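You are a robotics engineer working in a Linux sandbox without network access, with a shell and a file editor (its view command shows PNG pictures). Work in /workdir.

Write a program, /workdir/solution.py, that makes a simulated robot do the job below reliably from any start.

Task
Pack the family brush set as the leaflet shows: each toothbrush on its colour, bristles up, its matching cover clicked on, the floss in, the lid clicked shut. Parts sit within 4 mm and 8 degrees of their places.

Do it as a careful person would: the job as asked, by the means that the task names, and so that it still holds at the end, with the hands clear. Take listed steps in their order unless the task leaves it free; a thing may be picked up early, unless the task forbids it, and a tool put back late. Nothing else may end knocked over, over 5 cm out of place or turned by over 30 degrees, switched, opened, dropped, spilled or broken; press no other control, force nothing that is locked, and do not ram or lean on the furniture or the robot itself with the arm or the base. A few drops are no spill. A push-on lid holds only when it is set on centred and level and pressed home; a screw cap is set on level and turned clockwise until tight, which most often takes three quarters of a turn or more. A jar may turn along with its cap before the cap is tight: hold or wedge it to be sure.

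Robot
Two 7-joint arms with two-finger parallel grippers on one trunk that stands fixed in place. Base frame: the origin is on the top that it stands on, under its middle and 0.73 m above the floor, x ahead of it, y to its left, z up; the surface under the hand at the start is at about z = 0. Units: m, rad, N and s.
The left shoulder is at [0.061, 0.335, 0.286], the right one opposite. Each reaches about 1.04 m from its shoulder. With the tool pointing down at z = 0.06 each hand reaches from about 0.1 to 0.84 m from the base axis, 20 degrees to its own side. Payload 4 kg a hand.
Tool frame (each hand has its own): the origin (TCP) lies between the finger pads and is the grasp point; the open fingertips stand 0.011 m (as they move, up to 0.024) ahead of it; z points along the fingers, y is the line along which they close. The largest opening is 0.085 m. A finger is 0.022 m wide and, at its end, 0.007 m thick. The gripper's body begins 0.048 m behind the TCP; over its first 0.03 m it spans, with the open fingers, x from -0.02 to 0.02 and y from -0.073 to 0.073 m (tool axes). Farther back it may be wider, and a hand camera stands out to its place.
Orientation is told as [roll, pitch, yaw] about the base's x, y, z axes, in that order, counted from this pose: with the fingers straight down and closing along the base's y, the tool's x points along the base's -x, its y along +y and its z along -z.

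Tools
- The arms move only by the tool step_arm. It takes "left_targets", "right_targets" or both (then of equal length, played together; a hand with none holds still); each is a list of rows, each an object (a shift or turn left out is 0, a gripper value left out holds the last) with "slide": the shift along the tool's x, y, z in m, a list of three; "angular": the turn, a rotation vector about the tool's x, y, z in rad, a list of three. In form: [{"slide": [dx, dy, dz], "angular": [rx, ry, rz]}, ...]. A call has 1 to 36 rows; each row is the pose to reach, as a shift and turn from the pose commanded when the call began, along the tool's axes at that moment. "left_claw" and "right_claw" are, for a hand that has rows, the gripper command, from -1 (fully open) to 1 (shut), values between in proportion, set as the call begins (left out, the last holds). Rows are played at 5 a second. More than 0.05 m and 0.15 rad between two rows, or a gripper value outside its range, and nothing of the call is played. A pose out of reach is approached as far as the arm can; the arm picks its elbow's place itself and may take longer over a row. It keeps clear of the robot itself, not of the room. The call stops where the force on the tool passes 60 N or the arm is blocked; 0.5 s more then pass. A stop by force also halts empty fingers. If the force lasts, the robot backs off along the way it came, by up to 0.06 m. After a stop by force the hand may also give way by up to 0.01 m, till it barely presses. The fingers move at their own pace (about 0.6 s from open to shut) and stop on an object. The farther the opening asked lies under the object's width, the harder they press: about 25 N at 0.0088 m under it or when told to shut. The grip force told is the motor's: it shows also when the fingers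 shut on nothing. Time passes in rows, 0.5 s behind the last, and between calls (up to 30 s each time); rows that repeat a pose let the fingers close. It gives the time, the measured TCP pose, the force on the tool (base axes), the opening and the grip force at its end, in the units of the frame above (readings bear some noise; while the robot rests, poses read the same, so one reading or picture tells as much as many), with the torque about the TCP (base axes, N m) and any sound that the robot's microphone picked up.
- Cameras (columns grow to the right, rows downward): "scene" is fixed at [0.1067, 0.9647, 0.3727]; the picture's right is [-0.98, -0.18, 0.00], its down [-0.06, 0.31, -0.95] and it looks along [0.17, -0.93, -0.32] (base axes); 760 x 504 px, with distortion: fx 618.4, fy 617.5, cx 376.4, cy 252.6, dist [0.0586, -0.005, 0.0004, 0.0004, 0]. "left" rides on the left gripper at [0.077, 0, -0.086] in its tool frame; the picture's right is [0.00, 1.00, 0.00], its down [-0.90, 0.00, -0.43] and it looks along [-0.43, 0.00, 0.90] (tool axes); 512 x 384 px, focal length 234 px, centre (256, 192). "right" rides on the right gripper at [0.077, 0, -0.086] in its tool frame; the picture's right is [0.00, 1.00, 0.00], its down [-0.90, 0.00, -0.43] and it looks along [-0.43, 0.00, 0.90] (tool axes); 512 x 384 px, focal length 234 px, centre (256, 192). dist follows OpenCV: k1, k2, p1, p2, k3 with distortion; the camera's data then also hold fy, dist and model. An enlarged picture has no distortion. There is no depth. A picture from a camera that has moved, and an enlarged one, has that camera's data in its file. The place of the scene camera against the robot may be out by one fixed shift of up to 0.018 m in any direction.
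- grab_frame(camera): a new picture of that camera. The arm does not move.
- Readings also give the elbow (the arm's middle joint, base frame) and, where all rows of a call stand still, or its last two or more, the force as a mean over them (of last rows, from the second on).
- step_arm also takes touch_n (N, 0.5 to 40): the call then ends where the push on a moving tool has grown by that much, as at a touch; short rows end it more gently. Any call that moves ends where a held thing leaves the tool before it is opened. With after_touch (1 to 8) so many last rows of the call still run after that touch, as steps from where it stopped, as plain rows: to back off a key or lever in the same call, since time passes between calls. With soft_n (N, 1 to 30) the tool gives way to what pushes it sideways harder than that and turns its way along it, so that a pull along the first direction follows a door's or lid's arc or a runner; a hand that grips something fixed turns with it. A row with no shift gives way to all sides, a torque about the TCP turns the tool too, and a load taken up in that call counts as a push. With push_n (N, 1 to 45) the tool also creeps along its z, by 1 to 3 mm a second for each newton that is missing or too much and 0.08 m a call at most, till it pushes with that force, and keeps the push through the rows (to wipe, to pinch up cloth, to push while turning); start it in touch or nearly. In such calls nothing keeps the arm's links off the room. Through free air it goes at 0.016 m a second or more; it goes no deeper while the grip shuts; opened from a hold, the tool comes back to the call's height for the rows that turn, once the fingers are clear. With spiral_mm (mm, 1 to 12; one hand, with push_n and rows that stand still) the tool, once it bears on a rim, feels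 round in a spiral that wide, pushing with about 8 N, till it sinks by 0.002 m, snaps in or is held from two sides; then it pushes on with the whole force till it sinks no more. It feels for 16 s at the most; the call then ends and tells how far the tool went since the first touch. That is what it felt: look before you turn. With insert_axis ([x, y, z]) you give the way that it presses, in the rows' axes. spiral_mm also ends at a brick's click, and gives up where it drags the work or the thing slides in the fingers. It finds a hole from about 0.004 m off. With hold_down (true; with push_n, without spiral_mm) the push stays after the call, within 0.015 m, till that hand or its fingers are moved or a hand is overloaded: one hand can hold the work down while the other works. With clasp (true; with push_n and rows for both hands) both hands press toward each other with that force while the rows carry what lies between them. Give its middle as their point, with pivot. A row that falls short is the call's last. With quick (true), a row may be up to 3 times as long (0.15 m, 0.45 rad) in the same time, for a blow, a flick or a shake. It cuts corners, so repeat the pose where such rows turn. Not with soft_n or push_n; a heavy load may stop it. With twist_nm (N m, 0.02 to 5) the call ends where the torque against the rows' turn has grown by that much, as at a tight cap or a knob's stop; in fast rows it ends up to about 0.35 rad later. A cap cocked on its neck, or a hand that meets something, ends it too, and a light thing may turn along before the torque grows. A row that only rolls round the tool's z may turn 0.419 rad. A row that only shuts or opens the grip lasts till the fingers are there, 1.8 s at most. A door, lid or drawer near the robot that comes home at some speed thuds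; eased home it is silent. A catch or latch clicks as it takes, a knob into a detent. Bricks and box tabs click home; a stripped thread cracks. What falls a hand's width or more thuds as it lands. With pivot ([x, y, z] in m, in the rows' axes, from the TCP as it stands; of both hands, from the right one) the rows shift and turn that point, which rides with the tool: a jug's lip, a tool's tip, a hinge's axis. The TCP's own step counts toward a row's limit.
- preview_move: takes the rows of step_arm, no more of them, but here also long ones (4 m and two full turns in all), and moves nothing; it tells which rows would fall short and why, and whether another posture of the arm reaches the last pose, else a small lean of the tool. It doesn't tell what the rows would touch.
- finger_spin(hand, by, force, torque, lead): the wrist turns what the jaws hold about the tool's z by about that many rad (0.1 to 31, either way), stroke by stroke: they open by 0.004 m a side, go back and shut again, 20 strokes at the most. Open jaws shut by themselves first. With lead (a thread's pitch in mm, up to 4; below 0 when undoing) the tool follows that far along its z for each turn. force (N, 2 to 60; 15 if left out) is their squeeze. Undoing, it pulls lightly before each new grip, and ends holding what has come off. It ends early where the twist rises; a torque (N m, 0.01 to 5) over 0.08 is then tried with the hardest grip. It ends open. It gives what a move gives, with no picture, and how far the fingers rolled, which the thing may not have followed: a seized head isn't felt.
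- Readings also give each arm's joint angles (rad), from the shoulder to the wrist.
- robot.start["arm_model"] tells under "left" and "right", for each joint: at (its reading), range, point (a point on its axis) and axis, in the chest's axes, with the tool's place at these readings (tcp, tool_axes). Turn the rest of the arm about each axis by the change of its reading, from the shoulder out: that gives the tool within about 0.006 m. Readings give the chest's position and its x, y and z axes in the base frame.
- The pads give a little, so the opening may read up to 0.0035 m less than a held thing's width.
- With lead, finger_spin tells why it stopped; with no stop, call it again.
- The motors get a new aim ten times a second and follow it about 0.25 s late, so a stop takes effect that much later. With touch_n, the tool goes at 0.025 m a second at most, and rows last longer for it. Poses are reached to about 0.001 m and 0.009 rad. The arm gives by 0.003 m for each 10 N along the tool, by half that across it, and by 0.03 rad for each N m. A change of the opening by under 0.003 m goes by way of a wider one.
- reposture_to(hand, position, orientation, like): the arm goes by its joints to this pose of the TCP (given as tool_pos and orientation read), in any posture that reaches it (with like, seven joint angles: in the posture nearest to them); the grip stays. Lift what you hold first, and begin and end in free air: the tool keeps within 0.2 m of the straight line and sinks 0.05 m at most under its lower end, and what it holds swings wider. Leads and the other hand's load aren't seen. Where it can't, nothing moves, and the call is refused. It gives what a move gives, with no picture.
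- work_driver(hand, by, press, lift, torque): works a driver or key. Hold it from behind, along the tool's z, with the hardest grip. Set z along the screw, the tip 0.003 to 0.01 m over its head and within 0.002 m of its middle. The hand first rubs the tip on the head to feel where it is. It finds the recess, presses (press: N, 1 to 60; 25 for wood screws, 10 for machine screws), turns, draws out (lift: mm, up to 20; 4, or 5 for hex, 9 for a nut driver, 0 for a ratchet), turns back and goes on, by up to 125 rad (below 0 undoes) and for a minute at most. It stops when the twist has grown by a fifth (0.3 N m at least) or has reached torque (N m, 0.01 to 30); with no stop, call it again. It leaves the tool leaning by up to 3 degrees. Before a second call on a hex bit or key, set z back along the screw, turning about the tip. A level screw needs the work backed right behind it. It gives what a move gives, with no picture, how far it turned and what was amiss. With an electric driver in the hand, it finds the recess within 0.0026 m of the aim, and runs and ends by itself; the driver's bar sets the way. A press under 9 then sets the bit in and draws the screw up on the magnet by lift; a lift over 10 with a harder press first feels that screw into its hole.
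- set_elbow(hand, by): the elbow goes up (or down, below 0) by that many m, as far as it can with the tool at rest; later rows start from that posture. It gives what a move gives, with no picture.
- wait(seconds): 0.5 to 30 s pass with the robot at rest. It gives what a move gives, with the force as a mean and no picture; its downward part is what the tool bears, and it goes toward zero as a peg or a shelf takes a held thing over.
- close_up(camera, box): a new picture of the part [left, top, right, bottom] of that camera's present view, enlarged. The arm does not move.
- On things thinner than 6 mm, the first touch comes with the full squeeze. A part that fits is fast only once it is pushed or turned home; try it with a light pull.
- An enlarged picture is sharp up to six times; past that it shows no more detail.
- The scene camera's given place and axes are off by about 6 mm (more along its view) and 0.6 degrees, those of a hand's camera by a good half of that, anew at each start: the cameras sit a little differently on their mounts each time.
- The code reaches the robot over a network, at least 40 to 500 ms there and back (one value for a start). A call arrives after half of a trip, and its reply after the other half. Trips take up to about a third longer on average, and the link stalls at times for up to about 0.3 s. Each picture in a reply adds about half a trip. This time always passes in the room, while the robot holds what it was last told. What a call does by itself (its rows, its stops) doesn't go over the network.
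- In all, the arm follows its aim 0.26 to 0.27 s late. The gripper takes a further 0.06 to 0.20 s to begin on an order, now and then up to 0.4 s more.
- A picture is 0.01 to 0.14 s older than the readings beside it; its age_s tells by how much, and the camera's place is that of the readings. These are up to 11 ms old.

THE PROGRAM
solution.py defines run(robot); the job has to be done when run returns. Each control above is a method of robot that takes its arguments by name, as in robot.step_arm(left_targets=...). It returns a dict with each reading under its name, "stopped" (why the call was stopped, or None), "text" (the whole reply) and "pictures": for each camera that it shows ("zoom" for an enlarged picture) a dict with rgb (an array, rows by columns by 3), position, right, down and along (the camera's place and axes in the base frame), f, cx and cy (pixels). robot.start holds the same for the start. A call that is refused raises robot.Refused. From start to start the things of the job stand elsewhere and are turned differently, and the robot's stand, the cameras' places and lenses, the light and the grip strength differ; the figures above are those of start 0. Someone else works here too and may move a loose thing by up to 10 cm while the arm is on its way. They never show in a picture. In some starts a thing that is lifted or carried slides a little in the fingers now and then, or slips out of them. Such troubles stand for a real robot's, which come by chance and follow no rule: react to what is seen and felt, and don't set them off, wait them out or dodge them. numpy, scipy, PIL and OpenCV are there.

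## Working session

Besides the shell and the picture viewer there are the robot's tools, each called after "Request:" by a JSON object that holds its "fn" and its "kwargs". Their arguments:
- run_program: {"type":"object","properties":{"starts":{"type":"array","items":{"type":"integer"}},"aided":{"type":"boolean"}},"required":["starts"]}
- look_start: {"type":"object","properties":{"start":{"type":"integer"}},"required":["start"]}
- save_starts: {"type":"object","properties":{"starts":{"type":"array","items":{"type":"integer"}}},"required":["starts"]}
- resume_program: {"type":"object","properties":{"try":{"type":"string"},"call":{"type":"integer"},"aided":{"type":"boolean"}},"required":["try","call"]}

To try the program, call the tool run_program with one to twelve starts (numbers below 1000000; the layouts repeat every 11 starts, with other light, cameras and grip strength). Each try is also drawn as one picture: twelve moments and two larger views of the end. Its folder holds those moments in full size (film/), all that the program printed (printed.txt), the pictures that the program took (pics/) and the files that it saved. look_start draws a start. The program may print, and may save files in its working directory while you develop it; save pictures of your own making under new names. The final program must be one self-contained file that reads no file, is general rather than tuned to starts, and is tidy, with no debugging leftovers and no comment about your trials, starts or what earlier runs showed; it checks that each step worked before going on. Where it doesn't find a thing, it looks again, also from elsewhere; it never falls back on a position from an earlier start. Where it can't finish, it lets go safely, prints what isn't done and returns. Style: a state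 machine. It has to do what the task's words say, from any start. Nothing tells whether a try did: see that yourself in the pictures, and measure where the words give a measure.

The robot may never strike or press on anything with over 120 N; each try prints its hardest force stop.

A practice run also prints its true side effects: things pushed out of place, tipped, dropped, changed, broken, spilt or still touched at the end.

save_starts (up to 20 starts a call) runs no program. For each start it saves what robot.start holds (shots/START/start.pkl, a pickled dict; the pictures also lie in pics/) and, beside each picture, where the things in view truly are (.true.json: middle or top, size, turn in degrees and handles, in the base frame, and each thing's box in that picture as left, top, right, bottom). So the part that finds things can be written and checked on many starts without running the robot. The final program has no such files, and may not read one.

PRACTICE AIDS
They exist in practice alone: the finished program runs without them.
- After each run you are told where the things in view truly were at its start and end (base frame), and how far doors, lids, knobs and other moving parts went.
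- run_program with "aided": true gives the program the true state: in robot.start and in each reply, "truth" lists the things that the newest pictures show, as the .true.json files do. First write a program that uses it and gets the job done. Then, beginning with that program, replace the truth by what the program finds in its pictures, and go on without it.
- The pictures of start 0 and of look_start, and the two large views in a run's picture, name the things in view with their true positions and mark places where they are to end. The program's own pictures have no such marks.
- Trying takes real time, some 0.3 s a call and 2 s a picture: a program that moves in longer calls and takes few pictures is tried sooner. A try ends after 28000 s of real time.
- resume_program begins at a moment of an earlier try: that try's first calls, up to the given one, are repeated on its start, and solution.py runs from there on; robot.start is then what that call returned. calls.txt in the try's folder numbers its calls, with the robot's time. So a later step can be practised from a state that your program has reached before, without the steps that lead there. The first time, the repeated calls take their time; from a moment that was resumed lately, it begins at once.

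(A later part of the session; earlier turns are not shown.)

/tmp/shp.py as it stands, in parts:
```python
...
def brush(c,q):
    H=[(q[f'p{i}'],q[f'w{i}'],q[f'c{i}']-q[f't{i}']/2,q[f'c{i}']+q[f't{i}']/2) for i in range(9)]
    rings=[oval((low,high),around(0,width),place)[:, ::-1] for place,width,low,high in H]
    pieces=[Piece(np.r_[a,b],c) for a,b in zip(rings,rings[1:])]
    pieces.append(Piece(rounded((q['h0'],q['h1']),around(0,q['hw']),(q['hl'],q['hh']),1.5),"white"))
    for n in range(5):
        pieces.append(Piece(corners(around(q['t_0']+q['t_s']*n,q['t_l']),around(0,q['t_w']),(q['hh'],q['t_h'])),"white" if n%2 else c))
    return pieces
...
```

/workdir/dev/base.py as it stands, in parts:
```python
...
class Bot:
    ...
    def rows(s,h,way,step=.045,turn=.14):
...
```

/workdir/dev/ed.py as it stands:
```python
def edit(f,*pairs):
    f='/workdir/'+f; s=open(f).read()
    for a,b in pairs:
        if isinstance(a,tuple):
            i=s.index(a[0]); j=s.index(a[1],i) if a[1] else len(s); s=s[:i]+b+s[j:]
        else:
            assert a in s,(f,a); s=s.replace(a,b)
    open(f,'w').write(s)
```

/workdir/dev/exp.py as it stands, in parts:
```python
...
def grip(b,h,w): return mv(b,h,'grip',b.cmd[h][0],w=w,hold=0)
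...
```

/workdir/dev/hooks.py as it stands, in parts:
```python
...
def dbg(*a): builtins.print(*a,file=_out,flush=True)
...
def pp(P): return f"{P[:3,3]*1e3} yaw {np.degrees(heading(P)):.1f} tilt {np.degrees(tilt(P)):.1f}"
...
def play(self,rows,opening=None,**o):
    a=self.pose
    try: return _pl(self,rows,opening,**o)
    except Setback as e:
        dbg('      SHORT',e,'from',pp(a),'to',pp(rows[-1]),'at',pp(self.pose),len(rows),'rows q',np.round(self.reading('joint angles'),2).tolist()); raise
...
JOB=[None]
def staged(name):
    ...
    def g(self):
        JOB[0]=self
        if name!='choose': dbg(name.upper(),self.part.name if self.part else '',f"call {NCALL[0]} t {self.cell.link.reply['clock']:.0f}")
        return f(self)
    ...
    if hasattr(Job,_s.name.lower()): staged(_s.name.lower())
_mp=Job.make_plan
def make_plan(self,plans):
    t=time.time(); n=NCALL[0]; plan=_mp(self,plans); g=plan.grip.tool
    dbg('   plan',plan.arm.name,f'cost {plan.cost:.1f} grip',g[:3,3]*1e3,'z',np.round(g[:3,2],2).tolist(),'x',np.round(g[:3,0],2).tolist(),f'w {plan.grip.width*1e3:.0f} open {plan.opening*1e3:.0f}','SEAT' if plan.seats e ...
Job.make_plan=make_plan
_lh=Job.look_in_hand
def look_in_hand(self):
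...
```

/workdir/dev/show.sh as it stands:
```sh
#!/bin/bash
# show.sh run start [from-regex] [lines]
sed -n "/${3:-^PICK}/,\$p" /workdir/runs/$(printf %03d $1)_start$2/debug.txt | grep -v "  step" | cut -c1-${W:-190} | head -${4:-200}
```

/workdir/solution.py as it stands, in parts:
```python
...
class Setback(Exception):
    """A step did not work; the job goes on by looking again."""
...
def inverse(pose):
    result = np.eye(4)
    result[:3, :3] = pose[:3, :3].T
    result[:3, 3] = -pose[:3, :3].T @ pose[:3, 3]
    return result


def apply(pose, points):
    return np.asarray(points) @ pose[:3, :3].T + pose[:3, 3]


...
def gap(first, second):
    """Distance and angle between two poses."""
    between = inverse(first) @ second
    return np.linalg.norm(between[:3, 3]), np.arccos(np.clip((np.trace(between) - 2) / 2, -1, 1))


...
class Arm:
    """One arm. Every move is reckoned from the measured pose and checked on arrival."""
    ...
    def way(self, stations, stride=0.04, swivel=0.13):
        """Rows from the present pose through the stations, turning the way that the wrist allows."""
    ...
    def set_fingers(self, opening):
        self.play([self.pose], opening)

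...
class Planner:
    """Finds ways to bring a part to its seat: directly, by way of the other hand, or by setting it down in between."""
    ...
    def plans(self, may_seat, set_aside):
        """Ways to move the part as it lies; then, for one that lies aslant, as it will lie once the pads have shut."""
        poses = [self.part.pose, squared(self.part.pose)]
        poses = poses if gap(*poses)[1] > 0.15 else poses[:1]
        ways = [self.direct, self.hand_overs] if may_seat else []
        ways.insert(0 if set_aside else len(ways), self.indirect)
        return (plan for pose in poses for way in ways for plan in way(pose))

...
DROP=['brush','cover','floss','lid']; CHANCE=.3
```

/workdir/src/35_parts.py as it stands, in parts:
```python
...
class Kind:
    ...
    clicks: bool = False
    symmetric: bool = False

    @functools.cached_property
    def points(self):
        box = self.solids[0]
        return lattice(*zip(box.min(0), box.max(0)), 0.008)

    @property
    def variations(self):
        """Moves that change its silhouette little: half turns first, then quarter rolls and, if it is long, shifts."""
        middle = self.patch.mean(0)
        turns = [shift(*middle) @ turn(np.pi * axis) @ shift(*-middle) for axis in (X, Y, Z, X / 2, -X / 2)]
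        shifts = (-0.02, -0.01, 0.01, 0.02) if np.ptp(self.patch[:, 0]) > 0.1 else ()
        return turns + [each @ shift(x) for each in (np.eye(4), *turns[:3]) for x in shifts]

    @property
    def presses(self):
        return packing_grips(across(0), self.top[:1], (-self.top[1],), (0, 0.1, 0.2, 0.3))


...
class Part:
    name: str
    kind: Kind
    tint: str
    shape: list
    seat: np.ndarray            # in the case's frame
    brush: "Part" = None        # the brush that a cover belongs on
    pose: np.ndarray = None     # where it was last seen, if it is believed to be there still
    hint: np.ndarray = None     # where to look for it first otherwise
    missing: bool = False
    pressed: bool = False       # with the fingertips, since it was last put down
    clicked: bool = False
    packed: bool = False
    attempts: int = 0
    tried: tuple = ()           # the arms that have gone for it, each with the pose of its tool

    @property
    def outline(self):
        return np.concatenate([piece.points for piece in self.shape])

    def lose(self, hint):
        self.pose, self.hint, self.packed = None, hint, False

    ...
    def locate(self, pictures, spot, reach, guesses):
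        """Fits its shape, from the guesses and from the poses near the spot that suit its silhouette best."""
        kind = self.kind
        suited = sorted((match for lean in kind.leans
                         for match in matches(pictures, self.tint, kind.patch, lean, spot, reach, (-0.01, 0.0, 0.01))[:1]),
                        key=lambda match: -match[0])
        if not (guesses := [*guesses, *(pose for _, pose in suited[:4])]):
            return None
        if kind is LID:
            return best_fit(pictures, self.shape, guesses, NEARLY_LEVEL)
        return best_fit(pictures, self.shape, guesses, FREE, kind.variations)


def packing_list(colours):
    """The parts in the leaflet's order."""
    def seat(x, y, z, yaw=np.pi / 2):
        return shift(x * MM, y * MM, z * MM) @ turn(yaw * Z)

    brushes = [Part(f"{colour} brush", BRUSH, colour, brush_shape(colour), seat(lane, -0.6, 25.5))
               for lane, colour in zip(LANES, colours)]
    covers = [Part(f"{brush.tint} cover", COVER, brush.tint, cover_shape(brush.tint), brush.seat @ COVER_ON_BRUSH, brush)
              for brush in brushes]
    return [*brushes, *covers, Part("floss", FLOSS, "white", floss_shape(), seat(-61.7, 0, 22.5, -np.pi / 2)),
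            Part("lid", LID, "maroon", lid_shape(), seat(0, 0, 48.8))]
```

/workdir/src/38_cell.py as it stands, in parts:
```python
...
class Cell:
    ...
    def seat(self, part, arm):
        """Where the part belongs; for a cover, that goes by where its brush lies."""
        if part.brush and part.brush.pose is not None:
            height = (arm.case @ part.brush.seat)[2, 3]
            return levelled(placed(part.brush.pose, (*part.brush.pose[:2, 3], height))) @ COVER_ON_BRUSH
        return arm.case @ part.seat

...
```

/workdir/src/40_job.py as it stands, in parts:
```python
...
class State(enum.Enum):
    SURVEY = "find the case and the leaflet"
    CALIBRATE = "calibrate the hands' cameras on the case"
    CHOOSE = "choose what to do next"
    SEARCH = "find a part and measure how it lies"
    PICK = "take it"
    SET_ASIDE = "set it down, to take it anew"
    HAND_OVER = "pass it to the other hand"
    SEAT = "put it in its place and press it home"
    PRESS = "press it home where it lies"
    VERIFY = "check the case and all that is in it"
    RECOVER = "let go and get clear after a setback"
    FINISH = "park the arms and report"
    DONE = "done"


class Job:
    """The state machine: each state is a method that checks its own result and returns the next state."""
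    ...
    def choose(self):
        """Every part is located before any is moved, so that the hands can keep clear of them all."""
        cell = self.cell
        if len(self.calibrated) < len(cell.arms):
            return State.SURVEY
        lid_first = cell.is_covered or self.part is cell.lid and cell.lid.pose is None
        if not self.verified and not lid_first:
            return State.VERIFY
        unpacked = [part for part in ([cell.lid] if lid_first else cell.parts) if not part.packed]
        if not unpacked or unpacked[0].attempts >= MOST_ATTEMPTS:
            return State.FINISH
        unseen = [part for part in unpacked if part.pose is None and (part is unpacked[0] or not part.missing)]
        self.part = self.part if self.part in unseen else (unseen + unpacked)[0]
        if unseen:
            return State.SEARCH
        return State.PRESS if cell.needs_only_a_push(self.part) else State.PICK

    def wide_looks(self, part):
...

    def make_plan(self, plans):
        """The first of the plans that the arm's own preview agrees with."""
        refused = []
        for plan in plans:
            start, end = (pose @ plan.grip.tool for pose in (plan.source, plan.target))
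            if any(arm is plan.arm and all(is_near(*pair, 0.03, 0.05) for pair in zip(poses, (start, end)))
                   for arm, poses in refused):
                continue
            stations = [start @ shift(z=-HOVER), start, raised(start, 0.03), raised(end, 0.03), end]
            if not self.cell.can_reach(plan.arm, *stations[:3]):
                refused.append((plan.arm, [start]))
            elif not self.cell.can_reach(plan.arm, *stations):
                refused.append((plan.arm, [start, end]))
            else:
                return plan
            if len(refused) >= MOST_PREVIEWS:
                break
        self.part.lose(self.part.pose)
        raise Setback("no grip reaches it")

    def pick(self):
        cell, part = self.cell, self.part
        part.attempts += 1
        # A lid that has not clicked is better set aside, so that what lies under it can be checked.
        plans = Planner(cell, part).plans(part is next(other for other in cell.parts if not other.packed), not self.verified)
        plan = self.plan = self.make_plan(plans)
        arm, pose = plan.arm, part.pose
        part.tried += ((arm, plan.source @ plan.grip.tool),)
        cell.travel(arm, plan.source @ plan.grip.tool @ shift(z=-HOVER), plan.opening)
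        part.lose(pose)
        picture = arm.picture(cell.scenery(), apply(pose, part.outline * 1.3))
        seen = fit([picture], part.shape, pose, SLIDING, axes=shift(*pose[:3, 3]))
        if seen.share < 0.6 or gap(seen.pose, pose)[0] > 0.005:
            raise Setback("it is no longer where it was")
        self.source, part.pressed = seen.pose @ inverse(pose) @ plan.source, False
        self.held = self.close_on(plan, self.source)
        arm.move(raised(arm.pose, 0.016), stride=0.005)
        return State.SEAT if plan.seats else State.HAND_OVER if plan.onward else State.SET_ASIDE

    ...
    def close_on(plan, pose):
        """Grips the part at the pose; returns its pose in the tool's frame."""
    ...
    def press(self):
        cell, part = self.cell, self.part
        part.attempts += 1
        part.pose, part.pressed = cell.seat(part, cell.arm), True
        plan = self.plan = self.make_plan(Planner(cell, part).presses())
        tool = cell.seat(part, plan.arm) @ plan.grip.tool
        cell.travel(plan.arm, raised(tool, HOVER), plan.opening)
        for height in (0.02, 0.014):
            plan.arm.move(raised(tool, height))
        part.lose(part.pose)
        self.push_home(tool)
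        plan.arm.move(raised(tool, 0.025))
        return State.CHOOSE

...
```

```bash
cd /workdir; cp -r src keep/src_b; cat > /tmp/e.py <<'E'
from ed import edit
edit('src/35_parts.py',
('''    missing: bool = False
''','''    missing: bool = False
    trapped: bool = False       # no grip has reached it where it lies
'''))
edit('src/38_cell.py',
('''        if part.brush and part.brush.pose is not None:''','''        if part.brush and part.brush.packed:'''),
('''    @property
    def lid(self):''','''    def neighbours(self, part):
        """The parts that lie close to this one, the nearest first."""
        gaps = {other: np.linalg.norm((apply(other.pose, other.kind.points) - part.pose[:3, 3])[:, :2], axis=1).min()
                for other in self.parts if other is not part and other.pose is not None}
        return sorted((other for other in gaps if gaps[other] < 0.05), key=gaps.get)

    @property
    def lid(self):'''))
edit('src/40_job.py',
('''    PICK = "take it"
''','''    DEVISE = "find a way to move it"
    MAKE_ROOM = "make room for the hand"
    PICK = "take it"
'''),
('''        unpacked = [part for part in ([cell.lid] if lid_first else cell.parts) if not part.packed]
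''','''        order = [cell.lid] if lid_first else sorted(cell.parts, key=lambda part: not part.trapped)
        unpacked = [part for part in order if not part.packed]
'''),
('''else State.PICK
''','''else State.DEVISE
'''),
('''    def make_plan(self, plans):
        """The first of the plans that the arm's own preview agrees with."""''','''    def first_feasible(self, plans):
        """The first of the plans that the arm's own preview agrees with, or None."""'''),
(('''        self.part.lose(self.part.pose)
        raise Setback("no grip reaches it")''','''        part.tried +='''),'''        return None

    def devise(self):
        cell, part = self.cell, self.part
        part.attempts += 1
        its_turn = part is next(other for other in cell.parts if not other.packed)
        # A lid that has not clicked is better set aside, so that what lies under it can be checked.
        self.plan = self.first_feasible(Planner(cell, part).plans(its_turn, set_aside=not self.verified))
        return State.PICK if self.plan else State.MAKE_ROOM

    def make_room(self):
        """A part that no grip reaches is looked at once more; if that does not help, a neighbour is set aside."""
        part = self.part
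        for neighbour in self.cell.neighbours(part) if part.trapped else ():
            if plan := self.first_feasible(Planner(self.cell, neighbour).plans(False, set_aside=True)):
                self.part, self.plan = neighbour, plan
                return State.PICK
        part.trapped = True
        part.lose(part.pose)
        raise Setback("no grip reaches it")

    def pick(self):
        cell, part, plan = self.cell, self.part, self.plan
        arm, pose = plan.arm, part.pose
'''),
('''        self.held = self.close_on(plan, self.source)
''','''        self.held, part.trapped = self.close_on(plan, self.source), False
'''),
('''        plan = self.plan = self.make_plan(Planner(cell, part).presses())
''','''        plan = self.plan = self.first_feasible(Planner(cell, part).presses())
        if plan is None:
            part.lose(part.pose)
            raise Setback("the fingertips do not reach it")
'''))
edit('dev/hooks.py',
('''_mp=Job.make_plan''','''_mp=Job.first_feasible'''),
('''plan=_mp(self,plans); g=plan.grip.tool
''','''plan=_mp(self,plans)
    if plan is None: dbg('   no plan',NCALL[0]-n,'calls'); return None
    g=plan.grip.tool
'''),
('''Job.make_plan=make_plan''','''Job.first_feasible=make_plan'''),
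("if name!='choose':","if name not in('choose','devise'):"))
E
./py /tmp/e.py; cat > dev/inject_trap.py <<'E'

# ---- pretend that a cover lying next to a brush in the case cannot be gripped
_gr=Planner.grasps
def grasps(self,pose,grips):
    if self.part.brush and pose is self.part.pose or self.part.brush and gap(pose,self.part.pose)[0]<1e-6:
        near=[o for o in self.cell.parts if o.packed and np.linalg.norm((apply(o.pose,o.kind.points)-pose[:3,3])[:,:2],axis=1).min()<.012]
        if near and not TRAPS.get(self.part.name): return []
    return _gr(self,pose,grips)
TRAPS={}
Planner.grasps=grasps
E
cat > dev/inject_drop.py <<'E'

# ---- practice drops of our own making
RNG=np.random.default_rng(); DROPPED=[]; _fo=Arm.follow; CARRY=[False]; TIMES=1; LATE=0
_ca=Job.carry
def carry(self,pose):
    CARRY[0]=DROPPED.count(self.part.name)<TIMES and any(o in self.part.name for o in DROP) and RNG.random()<CHANCE
    try: _ca(self,pose)
    finally: CARRY[0]=False
Job.carry=carry
def follow(self,rows,opening=None):
    if CARRY[0] and len(rows)>3:
        CARRY[0]=False; DROPPED.append(JOB[0].part.name); k=RNG.integers(1,len(rows))
        over=[i for i,r in enumerate(rows) if i and (np.abs(apply(inverse(self.case)@r@JOB[0].held,np.zeros(3))[:2])<(.1,.115)).all()]
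        if over and RNG.random()<LATE: k=RNG.choice(over)
        _fo(self,rows[:k]); dbg('   INJECTED DROP at row',k,'of',len(rows),pp(self.pose@JOB[0].held)); self.play(self.way(rows[k:k+3],.025),min(self.opening+.02,.085))
        self.set_fingers(0.0)
        raise Setback('the held thing left the tool (injected)')
    return _fo(self,rows,opening)
Arm.follow=follow
E
./build; cat dev/inject_drop.py >> solution.py; echo "DROP=['cover','floss']; CHANCE=.7; LATE=.7" >> solution.py
```

```text
(no output)
```

Request:
{"fn": "run_program", "kwargs": {"starts": [26,31,32,33,35,36], "aided": true}}

```text
start 26: the program ran to its end; ended at 929 s after 798 calls; force stops 0; side effects: none; picture: runs/029_start26/film.png
truly, at the start (base frame, m): blue toothbrush middle [0.265, 0.329, 0.026], turned -90.0 degrees; pink toothbrush middle [0.365, 0.329, 0.026], turned -90.0 degrees; green toothbrush middle [0.215, 0.329, 0.026], turned -90.0 degrees; orange toothbrush middle [0.315, 0.329, 0.026], turned -90.0 degrees; floss dispenser middle [0.413, 0.322, 0.019], turned -21.0 degrees; pink head cover middle [0.41, 0.134, 0.017], turned -144.0 degrees; green head cover middle [0.399, -0.046, 0.017], turned -47.0 degrees; orange head cover middle [0.428, 0.073, 0.017], turned -22.0 degrees; brush case lid middle [0.331, -0.205, 0.032], turned 104.0 degrees; brush set board middle [0.31, 0.07, 0.012], turned -90.0 degrees; brush case middle [0.275, 0.07, 0.019], turned -90.0 degrees; brush set leaflet middle [0.606, 0.052, 0.133], turned -91.0 degrees; slip printer middle [0.425, 0.84, 0.064], turned -90.0 degrees; blue plug middle [0.258, 0.772, 0.006], turned -90.0 degrees
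truly, at the end (base frame, m): blue toothbrush middle [0.338, 0.071, 0.026], turned -90.0 degrees; pink toothbrush middle [0.307, 0.069, 0.026], turned -90.0 degrees; green toothbrush middle [0.277, 0.07, 0.026], turned -90.0 degrees; orange toothbrush middle [0.247, 0.069, 0.026], turned -91.0 degrees; floss dispenser middle [0.213, 0.07, 0.023], turned -90.0 degrees; blue head cover middle [0.338, -0.006, 0.028], turned 90.0 degrees; pink head cover middle [0.307, -0.007, 0.029], turned -90.0 degrees; brush case lid middle [0.274, 0.071, 0.036], turned 90.0 degrees; blue plug middle [0.258, 0.772, 0.006], turned -90.0 degrees; slip printer middle [0.425, 0.84, 0.064], turned -90.0 degrees
Could not calibrate the hands' cameras on the case: reposture_to was refused: it found no way there; nothing moved
Could not put it in its place and press it home (green cover): the held thing left the tool (injected)
Could not put it in its place and press it home (blue cover): the held thing left the tool (injected)
The set is packed and the lid has clicked shut.

start 31: the program ran to its end; ended at 1560 s after 1200 calls; force stops 0; side effects: none; picture: runs/029_start31/film.png
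truly, at the start (base frame, m): blue toothbrush middle [0.265, 0.429, 0.026], turned -90.0 degrees; pink toothbrush middle [0.365, 0.429, 0.026], turned -90.0 degrees; green toothbrush middle [0.215, 0.429, 0.026], turned -90.0 degrees; orange toothbrush middle [0.315, 0.429, 0.026], turned -90.0 degrees; blue head cover middle [0.389, 0.308, 0.017], turned 94.0 degrees; pink head cover middle [0.435, 0.349, 0.017], turned 7.0 degrees; green head cover middle [0.398, -0.014, 0.017], turned -116.0 degrees; orange head cover middle [0.418, -0.081, 0.017], turned 27.0 degrees; brush case lid middle [0.241, -0.113, 0.032], turned -15.0 degrees; brush set leaflet middle [0.598, 0.207, 0.133], turned -95.0 degrees; brush case middle [0.275, 0.17, 0.019], turned -90.0 degrees; brush set board middle [0.31, 0.17, 0.012], turned -90.0 degrees
truly, at the end (base frame, m): blue toothbrush middle [0.338, 0.168, 0.026], turned -91.0 degrees; pink toothbrush middle [0.308, 0.17, 0.026], turned -91.0 degrees; green toothbrush middle [0.278, 0.169, 0.026], turned -91.0 degrees; orange toothbrush middle [0.248, 0.169, 0.026], turned -91.0 degrees; floss dispenser middle [0.214, 0.171, 0.023], turned -90.0 degrees; blue head cover middle [0.336, 0.091, 0.028], turned -91.0 degrees; pink head cover middle [0.306, 0.093, 0.029], turned 88.0 degrees; green head cover middle [0.276, 0.093, 0.028], turned 89.0 degrees; orange head cover middle [0.246, 0.092, 0.028], turned 88.0 degrees; brush case lid middle [0.241, -0.113, 0.032], turned -15.0 degrees; slip printer middle [0.425, 0.94, 0.064], turned -90.0 degrees
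Could not put it in its place and press it home (orange cover): the held thing left the tool (injected)
Could not put it in its place and press it home (pink cover): the held thing left the tool (injected)
Could not make room for the hand (pink cover): no grip reaches it
Could not put it in its place and press it home (blue cover): the held thing left the tool (injected)
Could not put it in its place and press it home (floss): the held thing left the tool (injected)
Could not make room for the hand (floss): no grip reaches it
Could not find a part and measure how it lies (floss): it is nowhere to be seen
Could not find a part and measure how it lies (floss): it is nowhere to be seen
Not packed: floss, lid.

start 32: the program ran to its end; ended at 1322 s after 900 calls; force stops 0; side effects: none; picture: runs/029_start32/film.png
truly, at the start (base frame, m): blue toothbrush middle [0.265, 0.429, 0.026], turned -90.0 degrees; pink toothbrush middle [0.365, 0.429, 0.026], turned -90.0 degrees; green toothbrush middle [0.215, 0.429, 0.026], turned -90.0 degrees; orange toothbrush middle [0.315, 0.429, 0.026], turned -90.0 degrees; floss dispenser middle [0.172, 0.471, 0.019], turned 107.0 degrees; blue head cover middle [0.229, -0.144, 0.017], turned 131.0 degrees; pink head cover middle [0.465, 0.446, 0.011], turned -60.0 degrees; green head cover middle [0.435, 0.388, 0.017], turned -12.0 degrees; orange head cover middle [0.302, 0.038, 0.017], turned -13.0 degrees; brush case lid middle [0.358, -0.119, 0.032], turned -89.0 degrees; brush case middle [0.275, 0.17, 0.019], turned -90.0 degrees; brush set board middle [0.31, 0.17, 0.012], turned -90.0 degrees; brush set leaflet middle [0.613, 0.217, 0.133], turned -90.0 degrees
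truly, at the end (base frame, m): blue toothbrush middle [0.338, 0.168, 0.026], turned -90.0 degrees; pink toothbrush middle [0.307, 0.169, 0.026], turned -91.0 degrees; green toothbrush middle [0.277, 0.169, 0.026], turned -91.0 degrees; orange toothbrush middle [0.247, 0.169, 0.026], turned -91.0 degrees; floss dispenser middle [0.214, 0.168, 0.023], turned -90.0 degrees; blue head cover middle [0.338, 0.092, 0.028], turned -90.0 degrees; pink head cover middle [0.306, 0.093, 0.028], turned 89.0 degrees; green head cover middle [0.276, 0.092, 0.028], turned 89.0 degrees; orange head cover middle [0.246, 0.092, 0.028], turned 89.0 degrees; brush case lid middle [0.274, 0.169, 0.036], turned 90.0 degrees
Could not set it down, to take it anew (orange cover): the held thing left the tool (injected)
Could not put it in its place and press it home (green cover): the held thing left the tool (injected)
Could not put it in its place and press it home (pink cover): the held thing left the tool (injected)
Could not put it in its place and press it home (blue cover): the held thing left the tool (injected)
Could not set it down, to take it anew (floss): the held thing left the tool (injected)
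The set is packed and the lid has clicked shut.

start 33: the program ran to its end; ended at 1077 s after 971 calls; force stops 0; side effects: none; picture: runs/029_start33/film.png
truly, at the start (base frame, m): blue toothbrush middle [0.265, 0.429, 0.026], turned -90.0 degrees; pink toothbrush middle [0.365, 0.429, 0.026], turned -90.0 degrees; green toothbrush middle [0.215, 0.429, 0.026], turned -90.0 degrees; orange toothbrush middle [0.315, 0.429, 0.026], turned -90.0 degrees; floss dispenser middle [0.433, 0.367, 0.019], turned -70.0 degrees; blue head cover middle [0.149, 0.122, 0.01], turned 140.0 degrees; pink head cover middle [0.456, 0.17, 0.015], turned 127.0 degrees; green head cover middle [0.417, 0.235, 0.017], turned 87.0 degrees; orange head cover middle [0.164, 0.023, 0.015], turned 177.0 degrees; brush case lid middle [0.345, -0.161, 0.032], turned 28.0 degrees; brush case middle [0.275, 0.17, 0.019], turned -90.0 degrees; brush set board middle [0.31, 0.17, 0.012], turned -90.0 degrees; brush set leaflet middle [0.606, 0.216, 0.133], turned -87.0 degrees; slip printer middle [0.425, 0.94, 0.064], turned -90.0 degrees
truly, at the end (base frame, m): blue toothbrush middle [0.339, 0.169, 0.026], turned -90.0 degrees; pink toothbrush middle [0.309, 0.17, 0.026], turned -91.0 degrees; green toothbrush middle [0.279, 0.169, 0.026], turned -90.0 degrees; orange toothbrush middle [0.249, 0.169, 0.026], turned -91.0 degrees; floss dispenser middle [0.215, 0.17, 0.023], turned -90.0 degrees; blue head cover middle [0.339, 0.092, 0.028], turned 90.0 degrees; pink head cover middle [0.308, 0.093, 0.028], turned -91.0 degrees; green head cover middle [0.278, 0.092, 0.028], turned -90.0 degrees; orange head cover middle [0.248, 0.092, 0.028], turned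 -90.0 degrees; brush case lid middle [0.276, 0.17, 0.036], turned -90.0 degrees; slip printer middle [0.425, 0.94, 0.064], turned -90.0 degrees
Could not put it in its place and press it home (orange cover): the held thing left the tool (injected)
Could not put it in its place and press it home (green cover): the held thing left the tool (injected)
Could not take it (green cover): it is no longer where it was
Could not put it in its place and press it home (pink cover): the held thing left the tool (injected)
The set is packed and the lid has clicked shut.

start 35: the program ran to its end; ended at 1029 s after 1041 calls; force stops 0; side effects: none; picture: runs/029_start35/film.png
truly, at the start (base frame, m): blue toothbrush middle [0.265, 0.229, 0.026], turned -90.0 degrees; pink toothbrush middle [0.365, 0.229, 0.026], turned -90.0 degrees; green toothbrush middle [0.215, 0.229, 0.026], turned -90.0 degrees; orange toothbrush middle [0.315, 0.229, 0.026], turned -90.0 degrees; floss dispenser middle [0.47, 0.226, 0.015], turned 39.0 degrees; pink head cover middle [0.128, 0.198, 0.007], turned 133.0 degrees; green head cover middle [0.456, 0.048, 0.015], turned -33.0 degrees; orange head cover middle [0.447, -0.151, 0.017], turned 132.0 degrees; brush case lid middle [0.359, -0.33, 0.032], turned 94.0 degrees; brush set board middle [0.31, -0.03, 0.012], turned -90.0 degrees; brush case middle [0.275, -0.03, 0.019], turned -90.0 degrees; brush set leaflet middle [0.612, -0.035, 0.133], turned -92.0 degrees
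truly, at the end (base frame, m): blue toothbrush middle [0.338, -0.031, 0.026], turned -90.0 degrees; pink toothbrush middle [0.307, -0.033, 0.026], turned -90.0 degrees; green toothbrush middle [0.277, -0.031, 0.026], turned -91.0 degrees; orange toothbrush middle [0.247, -0.031, 0.026], turned -90.0 degrees; floss dispenser middle [0.213, -0.03, 0.023], turned -90.0 degrees; blue head cover middle [0.338, -0.107, 0.028], turned 90.0 degrees; pink head cover middle [0.307, -0.109, 0.028], turned 89.0 degrees; green head cover middle [0.277, -0.108, 0.028], turned -91.0 degrees; orange head cover middle [0.247, -0.108, 0.028], turned 90.0 degrees; brush case lid middle [0.274, -0.031, 0.036], turned -90.0 degrees
Could not put it in its place and press it home (orange cover): the held thing left the tool (injected)
Could not take it (green cover): it is no longer where it was
Could not put it in its place and press it home (green cover): the held thing left the tool (injected)
Could not make room for the hand (green cover): no grip reaches it
Could not put it in its place and press it home (pink cover): the held thing left the tool (injected)
Could not put it in its place and press it home (floss): the held thing left the tool (injected)
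The set is packed and the lid has clicked shut.

start 36: the program ran to its end; ended at 1075 s after 834 calls; force stops 0; side effects: none; picture: runs/029_start36/film.png
truly, at the start (base frame, m): blue toothbrush middle [0.265, 0.229, 0.026], turned -90.0 degrees; pink toothbrush middle [0.365, 0.229, 0.026], turned -90.0 degrees; green toothbrush middle [0.215, 0.229, 0.026], turned -90.0 degrees; orange toothbrush middle [0.315, 0.229, 0.026], turned -90.0 degrees; floss dispenser middle [0.145, 0.145, 0.014], turned 147.0 degrees; blue head cover middle [0.455, -0.054, 0.015], turned -135.0 degrees; pink head cover middle [0.386, -0.226, 0.017], turned 69.0 degrees; green head cover middle [0.465, -0.226, 0.01], turned 110.0 degrees; orange head cover middle [0.466, 0.198, 0.01], turned 102.0 degrees; brush case lid middle [0.248, -0.38, 0.03], turned -164.0 degrees; brush set board middle [0.31, -0.03, 0.012], turned -90.0 degrees; brush case middle [0.275, -0.03, 0.019], turned -90.0 degrees; brush set leaflet middle [0.603, 0.039, 0.133], turned -94.0 degrees
truly, at the end (base frame, m): blue toothbrush middle [0.338, -0.032, 0.026], turned -90.0 degrees; pink toothbrush middle [0.307, -0.031, 0.026], turned -91.0 degrees; green toothbrush middle [0.278, -0.031, 0.026], turned -90.0 degrees; orange toothbrush middle [0.247, -0.032, 0.026], turned -91.0 degrees; floss dispenser middle [0.214, -0.031, 0.023], turned -90.0 degrees; blue head cover middle [0.338, -0.109, 0.028], turned -90.0 degrees; pink head cover middle [0.306, -0.108, 0.028], turned 89.0 degrees; green head cover middle [0.278, -0.108, 0.028], turned 90.0 degrees; orange head cover middle [0.246, -0.109, 0.028], turned 89.0 degrees; brush case lid middle [0.275,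 -0.031, 0.036], turned 90.0 degrees
Could not set it down, to take it anew (orange cover): the held thing left the tool (injected)
Could not set it down, to take it anew (green cover): the held thing left the tool (injected)
Could not make room for the hand (floss): no grip reaches it
Could not find a part and measure how it lies (floss): reposture_to was refused: it found no way there; nothing moved
Could not put it in its place and press it home (floss): stopped in row 12 (right hand): the held thing left the tool; the commanded pose is now the measured one
Could not set it down, to take it anew (floss): the held thing left the tool (injected)
The set is packed and the lid has clicked shut.
```

```bash
cd /workdir; W=230 dev/show.sh 29 31 'PICK floss' 90
```

```text
PICK floss call 733 t 976
   pick floss pics [133] [ 0.4 -1.2 -0. ] rot [-0.  -0.  -0.1] share 0.97/196 TRUE [108. 106.   9.] yaw 70.0 tilt 0 bias [0.3 0.  0.1]
SEAT floss call 742 t 992
   INJECTED DROP at row 27 of 29 [210.4 167.9  52.6] yaw -97.6 tilt 0.2
!! Could not put it in its place and press it home (floss): the held thing left the tool (injected)
RECOVER floss call 748 t 1005
VERIFY floss call 750 t 1008
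   unwind right [-1.845, -0.721, -3.018, 1.52, -0.101, 0.909, 1.995] [-1.1, 0.225, 0.016, 1.559, -0.005, 1.353, 0.005] 11
SEARCH floss call 765 t 1037
   examine floss pics [137, 138, 139] [262.7 182.6  11. ] yaw 179.8 tilt 65.4 share 0.61/119 TRUE [214. 171.  23.] yaw -90.0 tilt 0
   examine floss pics [142, 143, 144] [177.4 473.   -5.3] yaw 90.0 tilt 118.2 share 0.73/191 TRUE [214. 171.  23.] yaw -90.0 tilt 0
   no plan 0 calls
MAKE_ROOM floss call 795 t 1072
!! Could not make room for the hand (floss): no grip reaches it
RECOVER floss call 795 t 1072
SEARCH floss call 797 t 1077
   examine floss pics [145, 146, 147] [182.8 473.1  -0.8] yaw -90.1 tilt 97.2 share 0.61/249 TRUE [214. 171.  23.] yaw -90.0 tilt 0
   examine floss pics [150, 151, 152] [175.6 472.9  -2.4] yaw 89.8 tilt 129.1 share 0.54/209 TRUE [214. 171.  23.] yaw -90.0 tilt 0
   examine floss pics [153, 154, 155] [178.5 534.7   2.4] yaw 89.4 tilt 79.2 share 0.45/289 TRUE [214. 171.  23.] yaw -90.0 tilt 0
   examine floss pics [156, 157, 158] [177.8 473.   -1. ] yaw -90.2 tilt 70.5 share 0.49/261 TRUE [214. 171.  23.] yaw -90.0 tilt 0
   unwind left [1.674, -0.232, 2.763, 1.566, 0.089, 1.361, -0.028] [-1.072, 0.225, 0.049, 1.562, -0.01, 1.353, 0.021] 9
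   examine floss pics [167, 168, 169] [344.  170.7   8.9] yaw 90.2 tilt 82.6 share 0.62/141 TRUE [214. 171.  23.] yaw -90.0 tilt 0
   examine floss pics [170, 171, 172] [293.5 183.2  13.1] yaw -177.4 tilt 57.3 share 0.51/190 TRUE [214. 171.  23.] yaw -90.0 tilt 0
   examine floss pics [173, 174, 175] [315.8 182.3  -6.7] yaw -171.5 tilt 93.3 share 0.52/44 TRUE [214. 171.  23.] yaw -90.0 tilt 0
   examine floss pics [176, 177, 178] [498.   17.  -13.5] yaw -5.1 tilt 99.6 share 0.50/173 TRUE [214. 171.  23.] yaw -90.0 tilt 0
   unwind left [0.506, -0.225, 0.808, 1.96, 0.127, 1.194, 0.265] [-1.08, 0.227, 0.033, 1.555, -0.002, 1.358, 0.009] 6
   unwind left [-0.56, -0.054, -1.15, 1.84, 0.035, 1.192, -0.607] [-1.103, 0.23, 0.01, 1.55, -0.005, 1.365, 0.014] 5
   unwind right [-0.485, 0.281, 0.831, 1.571, -0.209, 1.386, 0.229] [-1.079, 0.23, 0.042, 1.552, -0.009, 1.365, 0.01] 4
   unwind right [-0.541, -0.019, -1.166, 1.845, 0.082, 1.185, -0.658] [-1.093, 0.227, 0.023, 1.555, -0.003, 1.361, 0.0] 5
   examine floss pics [183, 184, 185] [ 211.3 -193.4    5. ] yaw -172.4 tilt 100.6 share 0.11/215 TRUE [214. 171.  23.] yaw -90.0 tilt 0
   examine floss pics [186, 187, 188] [ 182.1 -117.    17. ] yaw 90.0 tilt 104.3 share 0.68/169 TRUE [214. 171.  23.] yaw -90.0 tilt 0
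   examine floss pics [189, 190, 191] [504.4  95.6  13.7] yaw 85.3 tilt 103.2 share 0.48/362 TRUE [214. 171.  23.] yaw -90.0 tilt 0
   examine floss pics [192, 193, 194] [182.3 -20.7  17.9] yaw -14.8 tilt 176.6 share 0.33/279 TRUE [214. 171.  23.] yaw -90.0 tilt 0
!! Could not find a part and measure how it lies (floss): it is nowhere to be seen
RECOVER floss call 988 t 1305
SEARCH floss call 990 t 1310
   examine floss pics [195, 196, 197] [183.6 473.   -1.4] yaw -90.0 tilt 88.1 share 0.61/264 TRUE [214. 171.  23.] yaw -90.0 tilt 0
   examine floss pics [200, 201, 202] [178.1 473.3  -0.9] yaw -89.9 tilt 73.9 share 0.48/273 TRUE [214. 171.  23.] yaw -90.0 tilt 0
   examine floss pics [203, 204, 205] [180.6 539.   -7.8] yaw 89.9 tilt 90.9 share 0.60/192 TRUE [214. 171.  23.] yaw -90.0 tilt 0
   examine floss pics [206, 207, 208] [183.1 473.2  -1.3] yaw 89.7 tilt 95.8 share 0.55/281 TRUE [214. 171.  23.] yaw -90.0 tilt 0
   examine floss pics [209, 210, 211] [346.6 189.9  18.6] yaw -94.6 tilt 105.8 share 0.41/190 TRUE [214. 171.  23.] yaw -90.0 tilt 0
   unwind left [-0.026, -0.063, 0.965, 1.861, -0.087, 1.368, 1.951] [-1.066, 0.227, 0.054, 1.559, -0.01, 1.356, 0.019] 8
   examine floss pics [217, 218, 219] [342.1 170.7   9.8] yaw 90.2 tilt 94.2 share 0.70/80 TRUE [214. 171.  23.] yaw -90.0 tilt 0
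   examine floss pics [220, 221, 222] [268.6 181.5  22.6] yaw 178.9 tilt 154.0 share 0.32/322 TRUE [214. 171.  23.] yaw -90.0 tilt 0
   examine floss pics [223, 224, 225] [317.  179.6   3.6] yaw -90.7 tilt 89.7 share 0.64/83 TRUE [214. 171.  23.] yaw -90.0 tilt 0
   examine floss pics [226, 227, 228] [493.5  17.7   0.1] yaw -4.5 tilt 106.5 share 0.35/194 TRUE [214. 171.  23.] yaw -90.0 tilt 0
   unwind left [0.593, -0.243, 0.873, 1.957, 0.155, 1.197, 0.234] [-1.077, 0.225, 0.045, 1.56, -0.01, 1.353, 0.021] 6
   unwind left [-0.524, -0.04, -1.119, 1.84, 0.047, 1.196, -0.614] [-1.117, 0.23, -0.009, 1.553, 0.002, 1.36, 0.003] 5
   unwind right [-0.417, 0.295, 0.935, 1.578, -0.236, 1.393, 0.264] [-1.087, 0.229, 0.03, 1.552, -0.007, 1.363, 0.007] 4
   unwind right [-0.555, -0.04, -1.159, 1.848, 0.054, 1.187, -0.623] [-1.091, 0.229, 0.03, 1.555, -0.01, 1.358, 0.01] 5
   examine floss pics [233, 234, 235] [ 214.4 -185.9   10. ] yaw -38.2 tilt 93.6 share 0.31/123 TRUE [214. 171.  23.] yaw -90.0 tilt 0
   examine floss pics [236, 237, 238] [ 185.6 -117.1   12.1] yaw -90.0 tilt 162.6 share 0.70/168 TRUE [214. 171.  23.] yaw -90.0 tilt 0
      preview 1164 ['right_targets'] (row 19: the arm would meet the robot's body; short by 0.037 m and 0.0 rad; another posture of the arm reaches the last 
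      preview 1165 ['right_targets'] (row 27: the arm would meet the robot's body; short by 0.035 m and 0.0 rad; another posture of the arm reaches the last 
      preview 1166 ['right_targets'] (row 19: the arm would meet the robot's body; short by 0.028 m and 0.0 rad; another posture of the arm reaches the last 
      preview 1167 ['right_targets'] (row 30: the arm would meet the robot's body; short by 0.029 m and 0.0 rad; another posture of the arm reaches the last 
      preview 1168 ['right_targets'] (row 20: the arm would meet the robot's body; short by 0.015 m and 0.0 rad; no clear posture reaches the last pose from 
      preview 1169 ['right_targets'] (row 33: the arm would meet the robot's body; short by 0.015 m and 0.0 rad; no clear posture reaches the last pose from 
      preview 1170 ['right_targets'] (row 19: the arm would meet the other arm; short by 0.024 m and 0.0 rad; another posture of the arm reaches the last pos
      preview 1171 ['right_targets'] (row 29: the arm would meet the other arm; short by 0.024 m and 0.0 rad; another posture of the arm reaches the last pos
      preview 1172 ['right_targets'] (row 21: the arm would meet the robot's body; short by 0.029 m and 0.0 rad; no clear posture reaches the last pose from 
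      preview 1173 ['right_targets'] (row 33: the arm would meet the robot's body; short by 0.028 m and 0.0 rad; no clear posture reaches the last pose from 
   examine floss pics [242, 243, 244] [504.4  95.8  14. ] yaw 85.2 tilt 103.1 share 0.48/363 TRUE [214. 171.  23.] yaw -90.0 tilt 0
!! Could not find a part and measure how it lies (floss): it is nowhere to be seen
RECOVER floss call 1194 t 1548
FINISH floss call 1196 t 1553
!! Not packed: floss, lid.
calls 1200 pics 245 clock 1559.5 real 1828
```

```bash
cd /workdir; head -30 runs/029_start26/debug.txt | cut -c1-260; echo; grep -n -B12 -A12 "reposture_to was refused" runs/029_start36/debug.txt | cut -c1-240 | grep -v "step " | head -80
```

```text
SURVEY  call 0 t 0
   unwind right [-0.365, 0.3, 0.991, 1.59, -0.255, 1.389, 0.274] [-1.087, 0.225, 0.033, 1.559, -0.01, 1.356, 0.007] 4
   unwind right [-0.553, -0.028, -1.176, 1.85, 0.061, 1.185, -0.648] [-1.124, 0.227, -0.014, 1.557, 0.003, 1.356, -0.005] 5
CALIBRATE  call 24 t 39
   unwind right [-1.433, -0.337, -2.602, 2.03, -0.002, 0.855, -1.758] [-1.119, 0.225, -0.009, 1.56, 0.002, 1.353, -0.003] 10
      REFUSED reposture_to was refused: it found no way there; nothing moved
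!! Could not calibrate the hands' cameras on the case: reposture_to was refused: it found no way there; nothing moved
RECOVER  call 38 t 67
      step 39 [298.3 169.  319.9] F [-0.4  0.5 -0.1] w 85.1  
SURVEY  call 39 t 68
   unwind right [-1.777, -0.654, -2.709, 0.932, -0.089, 1.604, -1.587] [-1.112, 0.229, 0.005, 1.555, -0.007, 1.356, 0.009] 9
CALIBRATE  call 61 t 105
   unwind left [-0.105, -0.059, 0.906, 1.868, -0.096, 1.365, 1.97] [-1.089, 0.229, 0.024, 1.553, -0.003, 1.361, 0.012] 7
  calibrated left 7 [-0.2  2.6  7. ] [-9.6 -0.4  0.8] [275.2  69.1   0.2] yaw -0.0 tilt 0.0 0.996
   unwind right [1.306, -0.307, 2.236, 1.595, 0.244, 1.36, -0.209] [-1.068, 0.223, 0.054, 1.562, -0.012, 1.353, 0.01] 8
   unwind right [-1.707, -0.307, -2.957, 2.03, 0.147, 0.857, -1.92] [-1.11, 0.229, 0.003, 1.552, -0.002, 1.361, 0.005] 10
   unwind right [-1.765, -0.756, -2.759, 1.271, -0.099, 1.175, -1.618] [-1.11, 0.227, 0.005, 1.557, -0.007, 1.358, 0.005] 10
  calibrated right 7 [-1.8 -0.3 -0.6] [ 3.7 -3.2 -2.3] [275.5  70.3   0. ] yaw -0.1 tilt 0.0 0.996
SEARCH orange brush call 138 t 241
   examine orange brush pics [25, 26, 27] [315.  329.2  25.9] yaw 89.9 tilt 0.0 share 0.94/866 TRUE [315. 329.  26.] yaw -90.0 tilt 0
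SEARCH green brush call 150 t 256
      preview 151 ['right_targets'] (row 13: the arm would meet the other arm; short by 0.021 m and 0.0 rad; no clear posture reaches the last pose from her
      preview 152 ['right_targets'] (row 19: the arm would meet the other arm; short by 0.018 m and 0.0 rad; no clear posture reaches the last pose from her
      preview 153 ['right_targets'] (row 16: the arm would meet the other arm; short by 0.018 m and 0.0 rad; no clear posture reaches the last pose from her
      preview 154 ['right_targets'] (row 20: the arm would meet the other arm; short by 0.016 m and 0.0 rad; no clear posture reaches the last pose from her
   examine green brush pics [28, 29, 30] [215.3 329.2  25.5] yaw 90.0 tilt 0.0 share 0.93/880 TRUE [215. 329.  26.] yaw -90.0 tilt 0
SEARCH pink brush call 164 t 267
   examine pink brush pics [31, 32, 33] [365.2 329.1  25.9] yaw 90.0 tilt 0.0 share 0.94/869 TRUE [365. 329.  26.] yaw -90.0 tilt 0
SEARCH blue brush call 174 t 277
      preview 182 ['right_targets'] (row 3: the arm would meet the other arm; short by 0.004 m and 0.0 rad; no clear posture reaches the last pose from here

254-      preview 628 ['right_targets'] (row 17: joint 6, 7 at its end (1 is at the shoulder); short by 0.002 m and 0.157 rad; another posture of the arm reache
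255-      preview 629 ['right_targets'] (row 9: the arm would meet the robot's body; short by 0.018 m and 0.017 rad; another posture of the arm reaches the last
256-      preview 630 ['right_targets'] (row 21: the arm would meet the robot's body; short by 0.008 m and 0.0 rad; another posture of the arm reaches the last 
257-      preview 631 ['right_targets'] (row 14: the arm would meet the robot's body; short by 0.019 m and 0.087 rad; another posture of the arm reaches the las
258-      preview 632 ['right_targets'] (row 32: the arm would meet the robot's body; short by 0.019 m and 0.0 rad; another posture of the arm reaches the last 
259-   no plan 14 calls
260-MAKE_ROOM floss call 632 t 790
261-!! Could not make room for the hand (floss): no grip reaches it
262-RECOVER floss call 632 t 790
264-SEARCH floss call 633 t 817
265-      preview 634 ['right_targets'] (row 17: the arm would meet the robot's body; short by 0.031 m and 0.122 rad; another posture of the arm reaches the las
266:      REFUSED reposture_to was refused: it found no way there; nothing moved
267:!! Could not find a part and measure how it lies (floss): reposture_to was refused: it found no way there; nothing moved
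268-RECOVER floss call 638 t 821
270-SEARCH floss call 639 t 822
271-      preview 640 ['right_targets'] (row 16: the arm would meet the robot's body; short by 0.01 m and 0.035 rad; another posture of the arm reaches the last
272-      preview 643 ['right_targets'] (row 16: the arm would meet the robot's body; short by 0.014 m and 0.052 rad; another posture of the arm reaches the las
273-   examine floss pics [108, 109, 110] [145.4 144.9  13.4] yaw 147.4 tilt 12.9 share 0.91/618 TRUE [145. 145.  14.] yaw 147.0 tilt 13
274-      preview 655 ['right_targets'] (row 8: the arm would meet the robot's body; short by 0.005 m and 0.052 rad; another posture of the arm reaches the last
275-      preview 656 ['right_targets'] (row 15: the arm would meet the robot's body; short by 0.018 m and 0.0 rad; another posture of the arm reaches the last 
276-      preview 658 ['right_targets'] (row 36: the arm would meet the robot's body; short by 0.03 m and 0.157 rad; another posture of the arm reaches the last
277-      preview 659 ['right_targets'] (row 36: the arm would meet the robot's body; short by 0.03 m and 0.175 rad; another posture of the arm reaches the last
278-      preview 660 ['right_targets'] (row 8: the arm would meet the robot's body; short by 0.005 m and 0.035 rad; another posture of the arm reaches the last
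279-      preview 661 ['right_targets'] (row 15: the arm would meet the robot's body; short by 0.015 m and 0.0 rad; another posture of the arm reaches the last 
```

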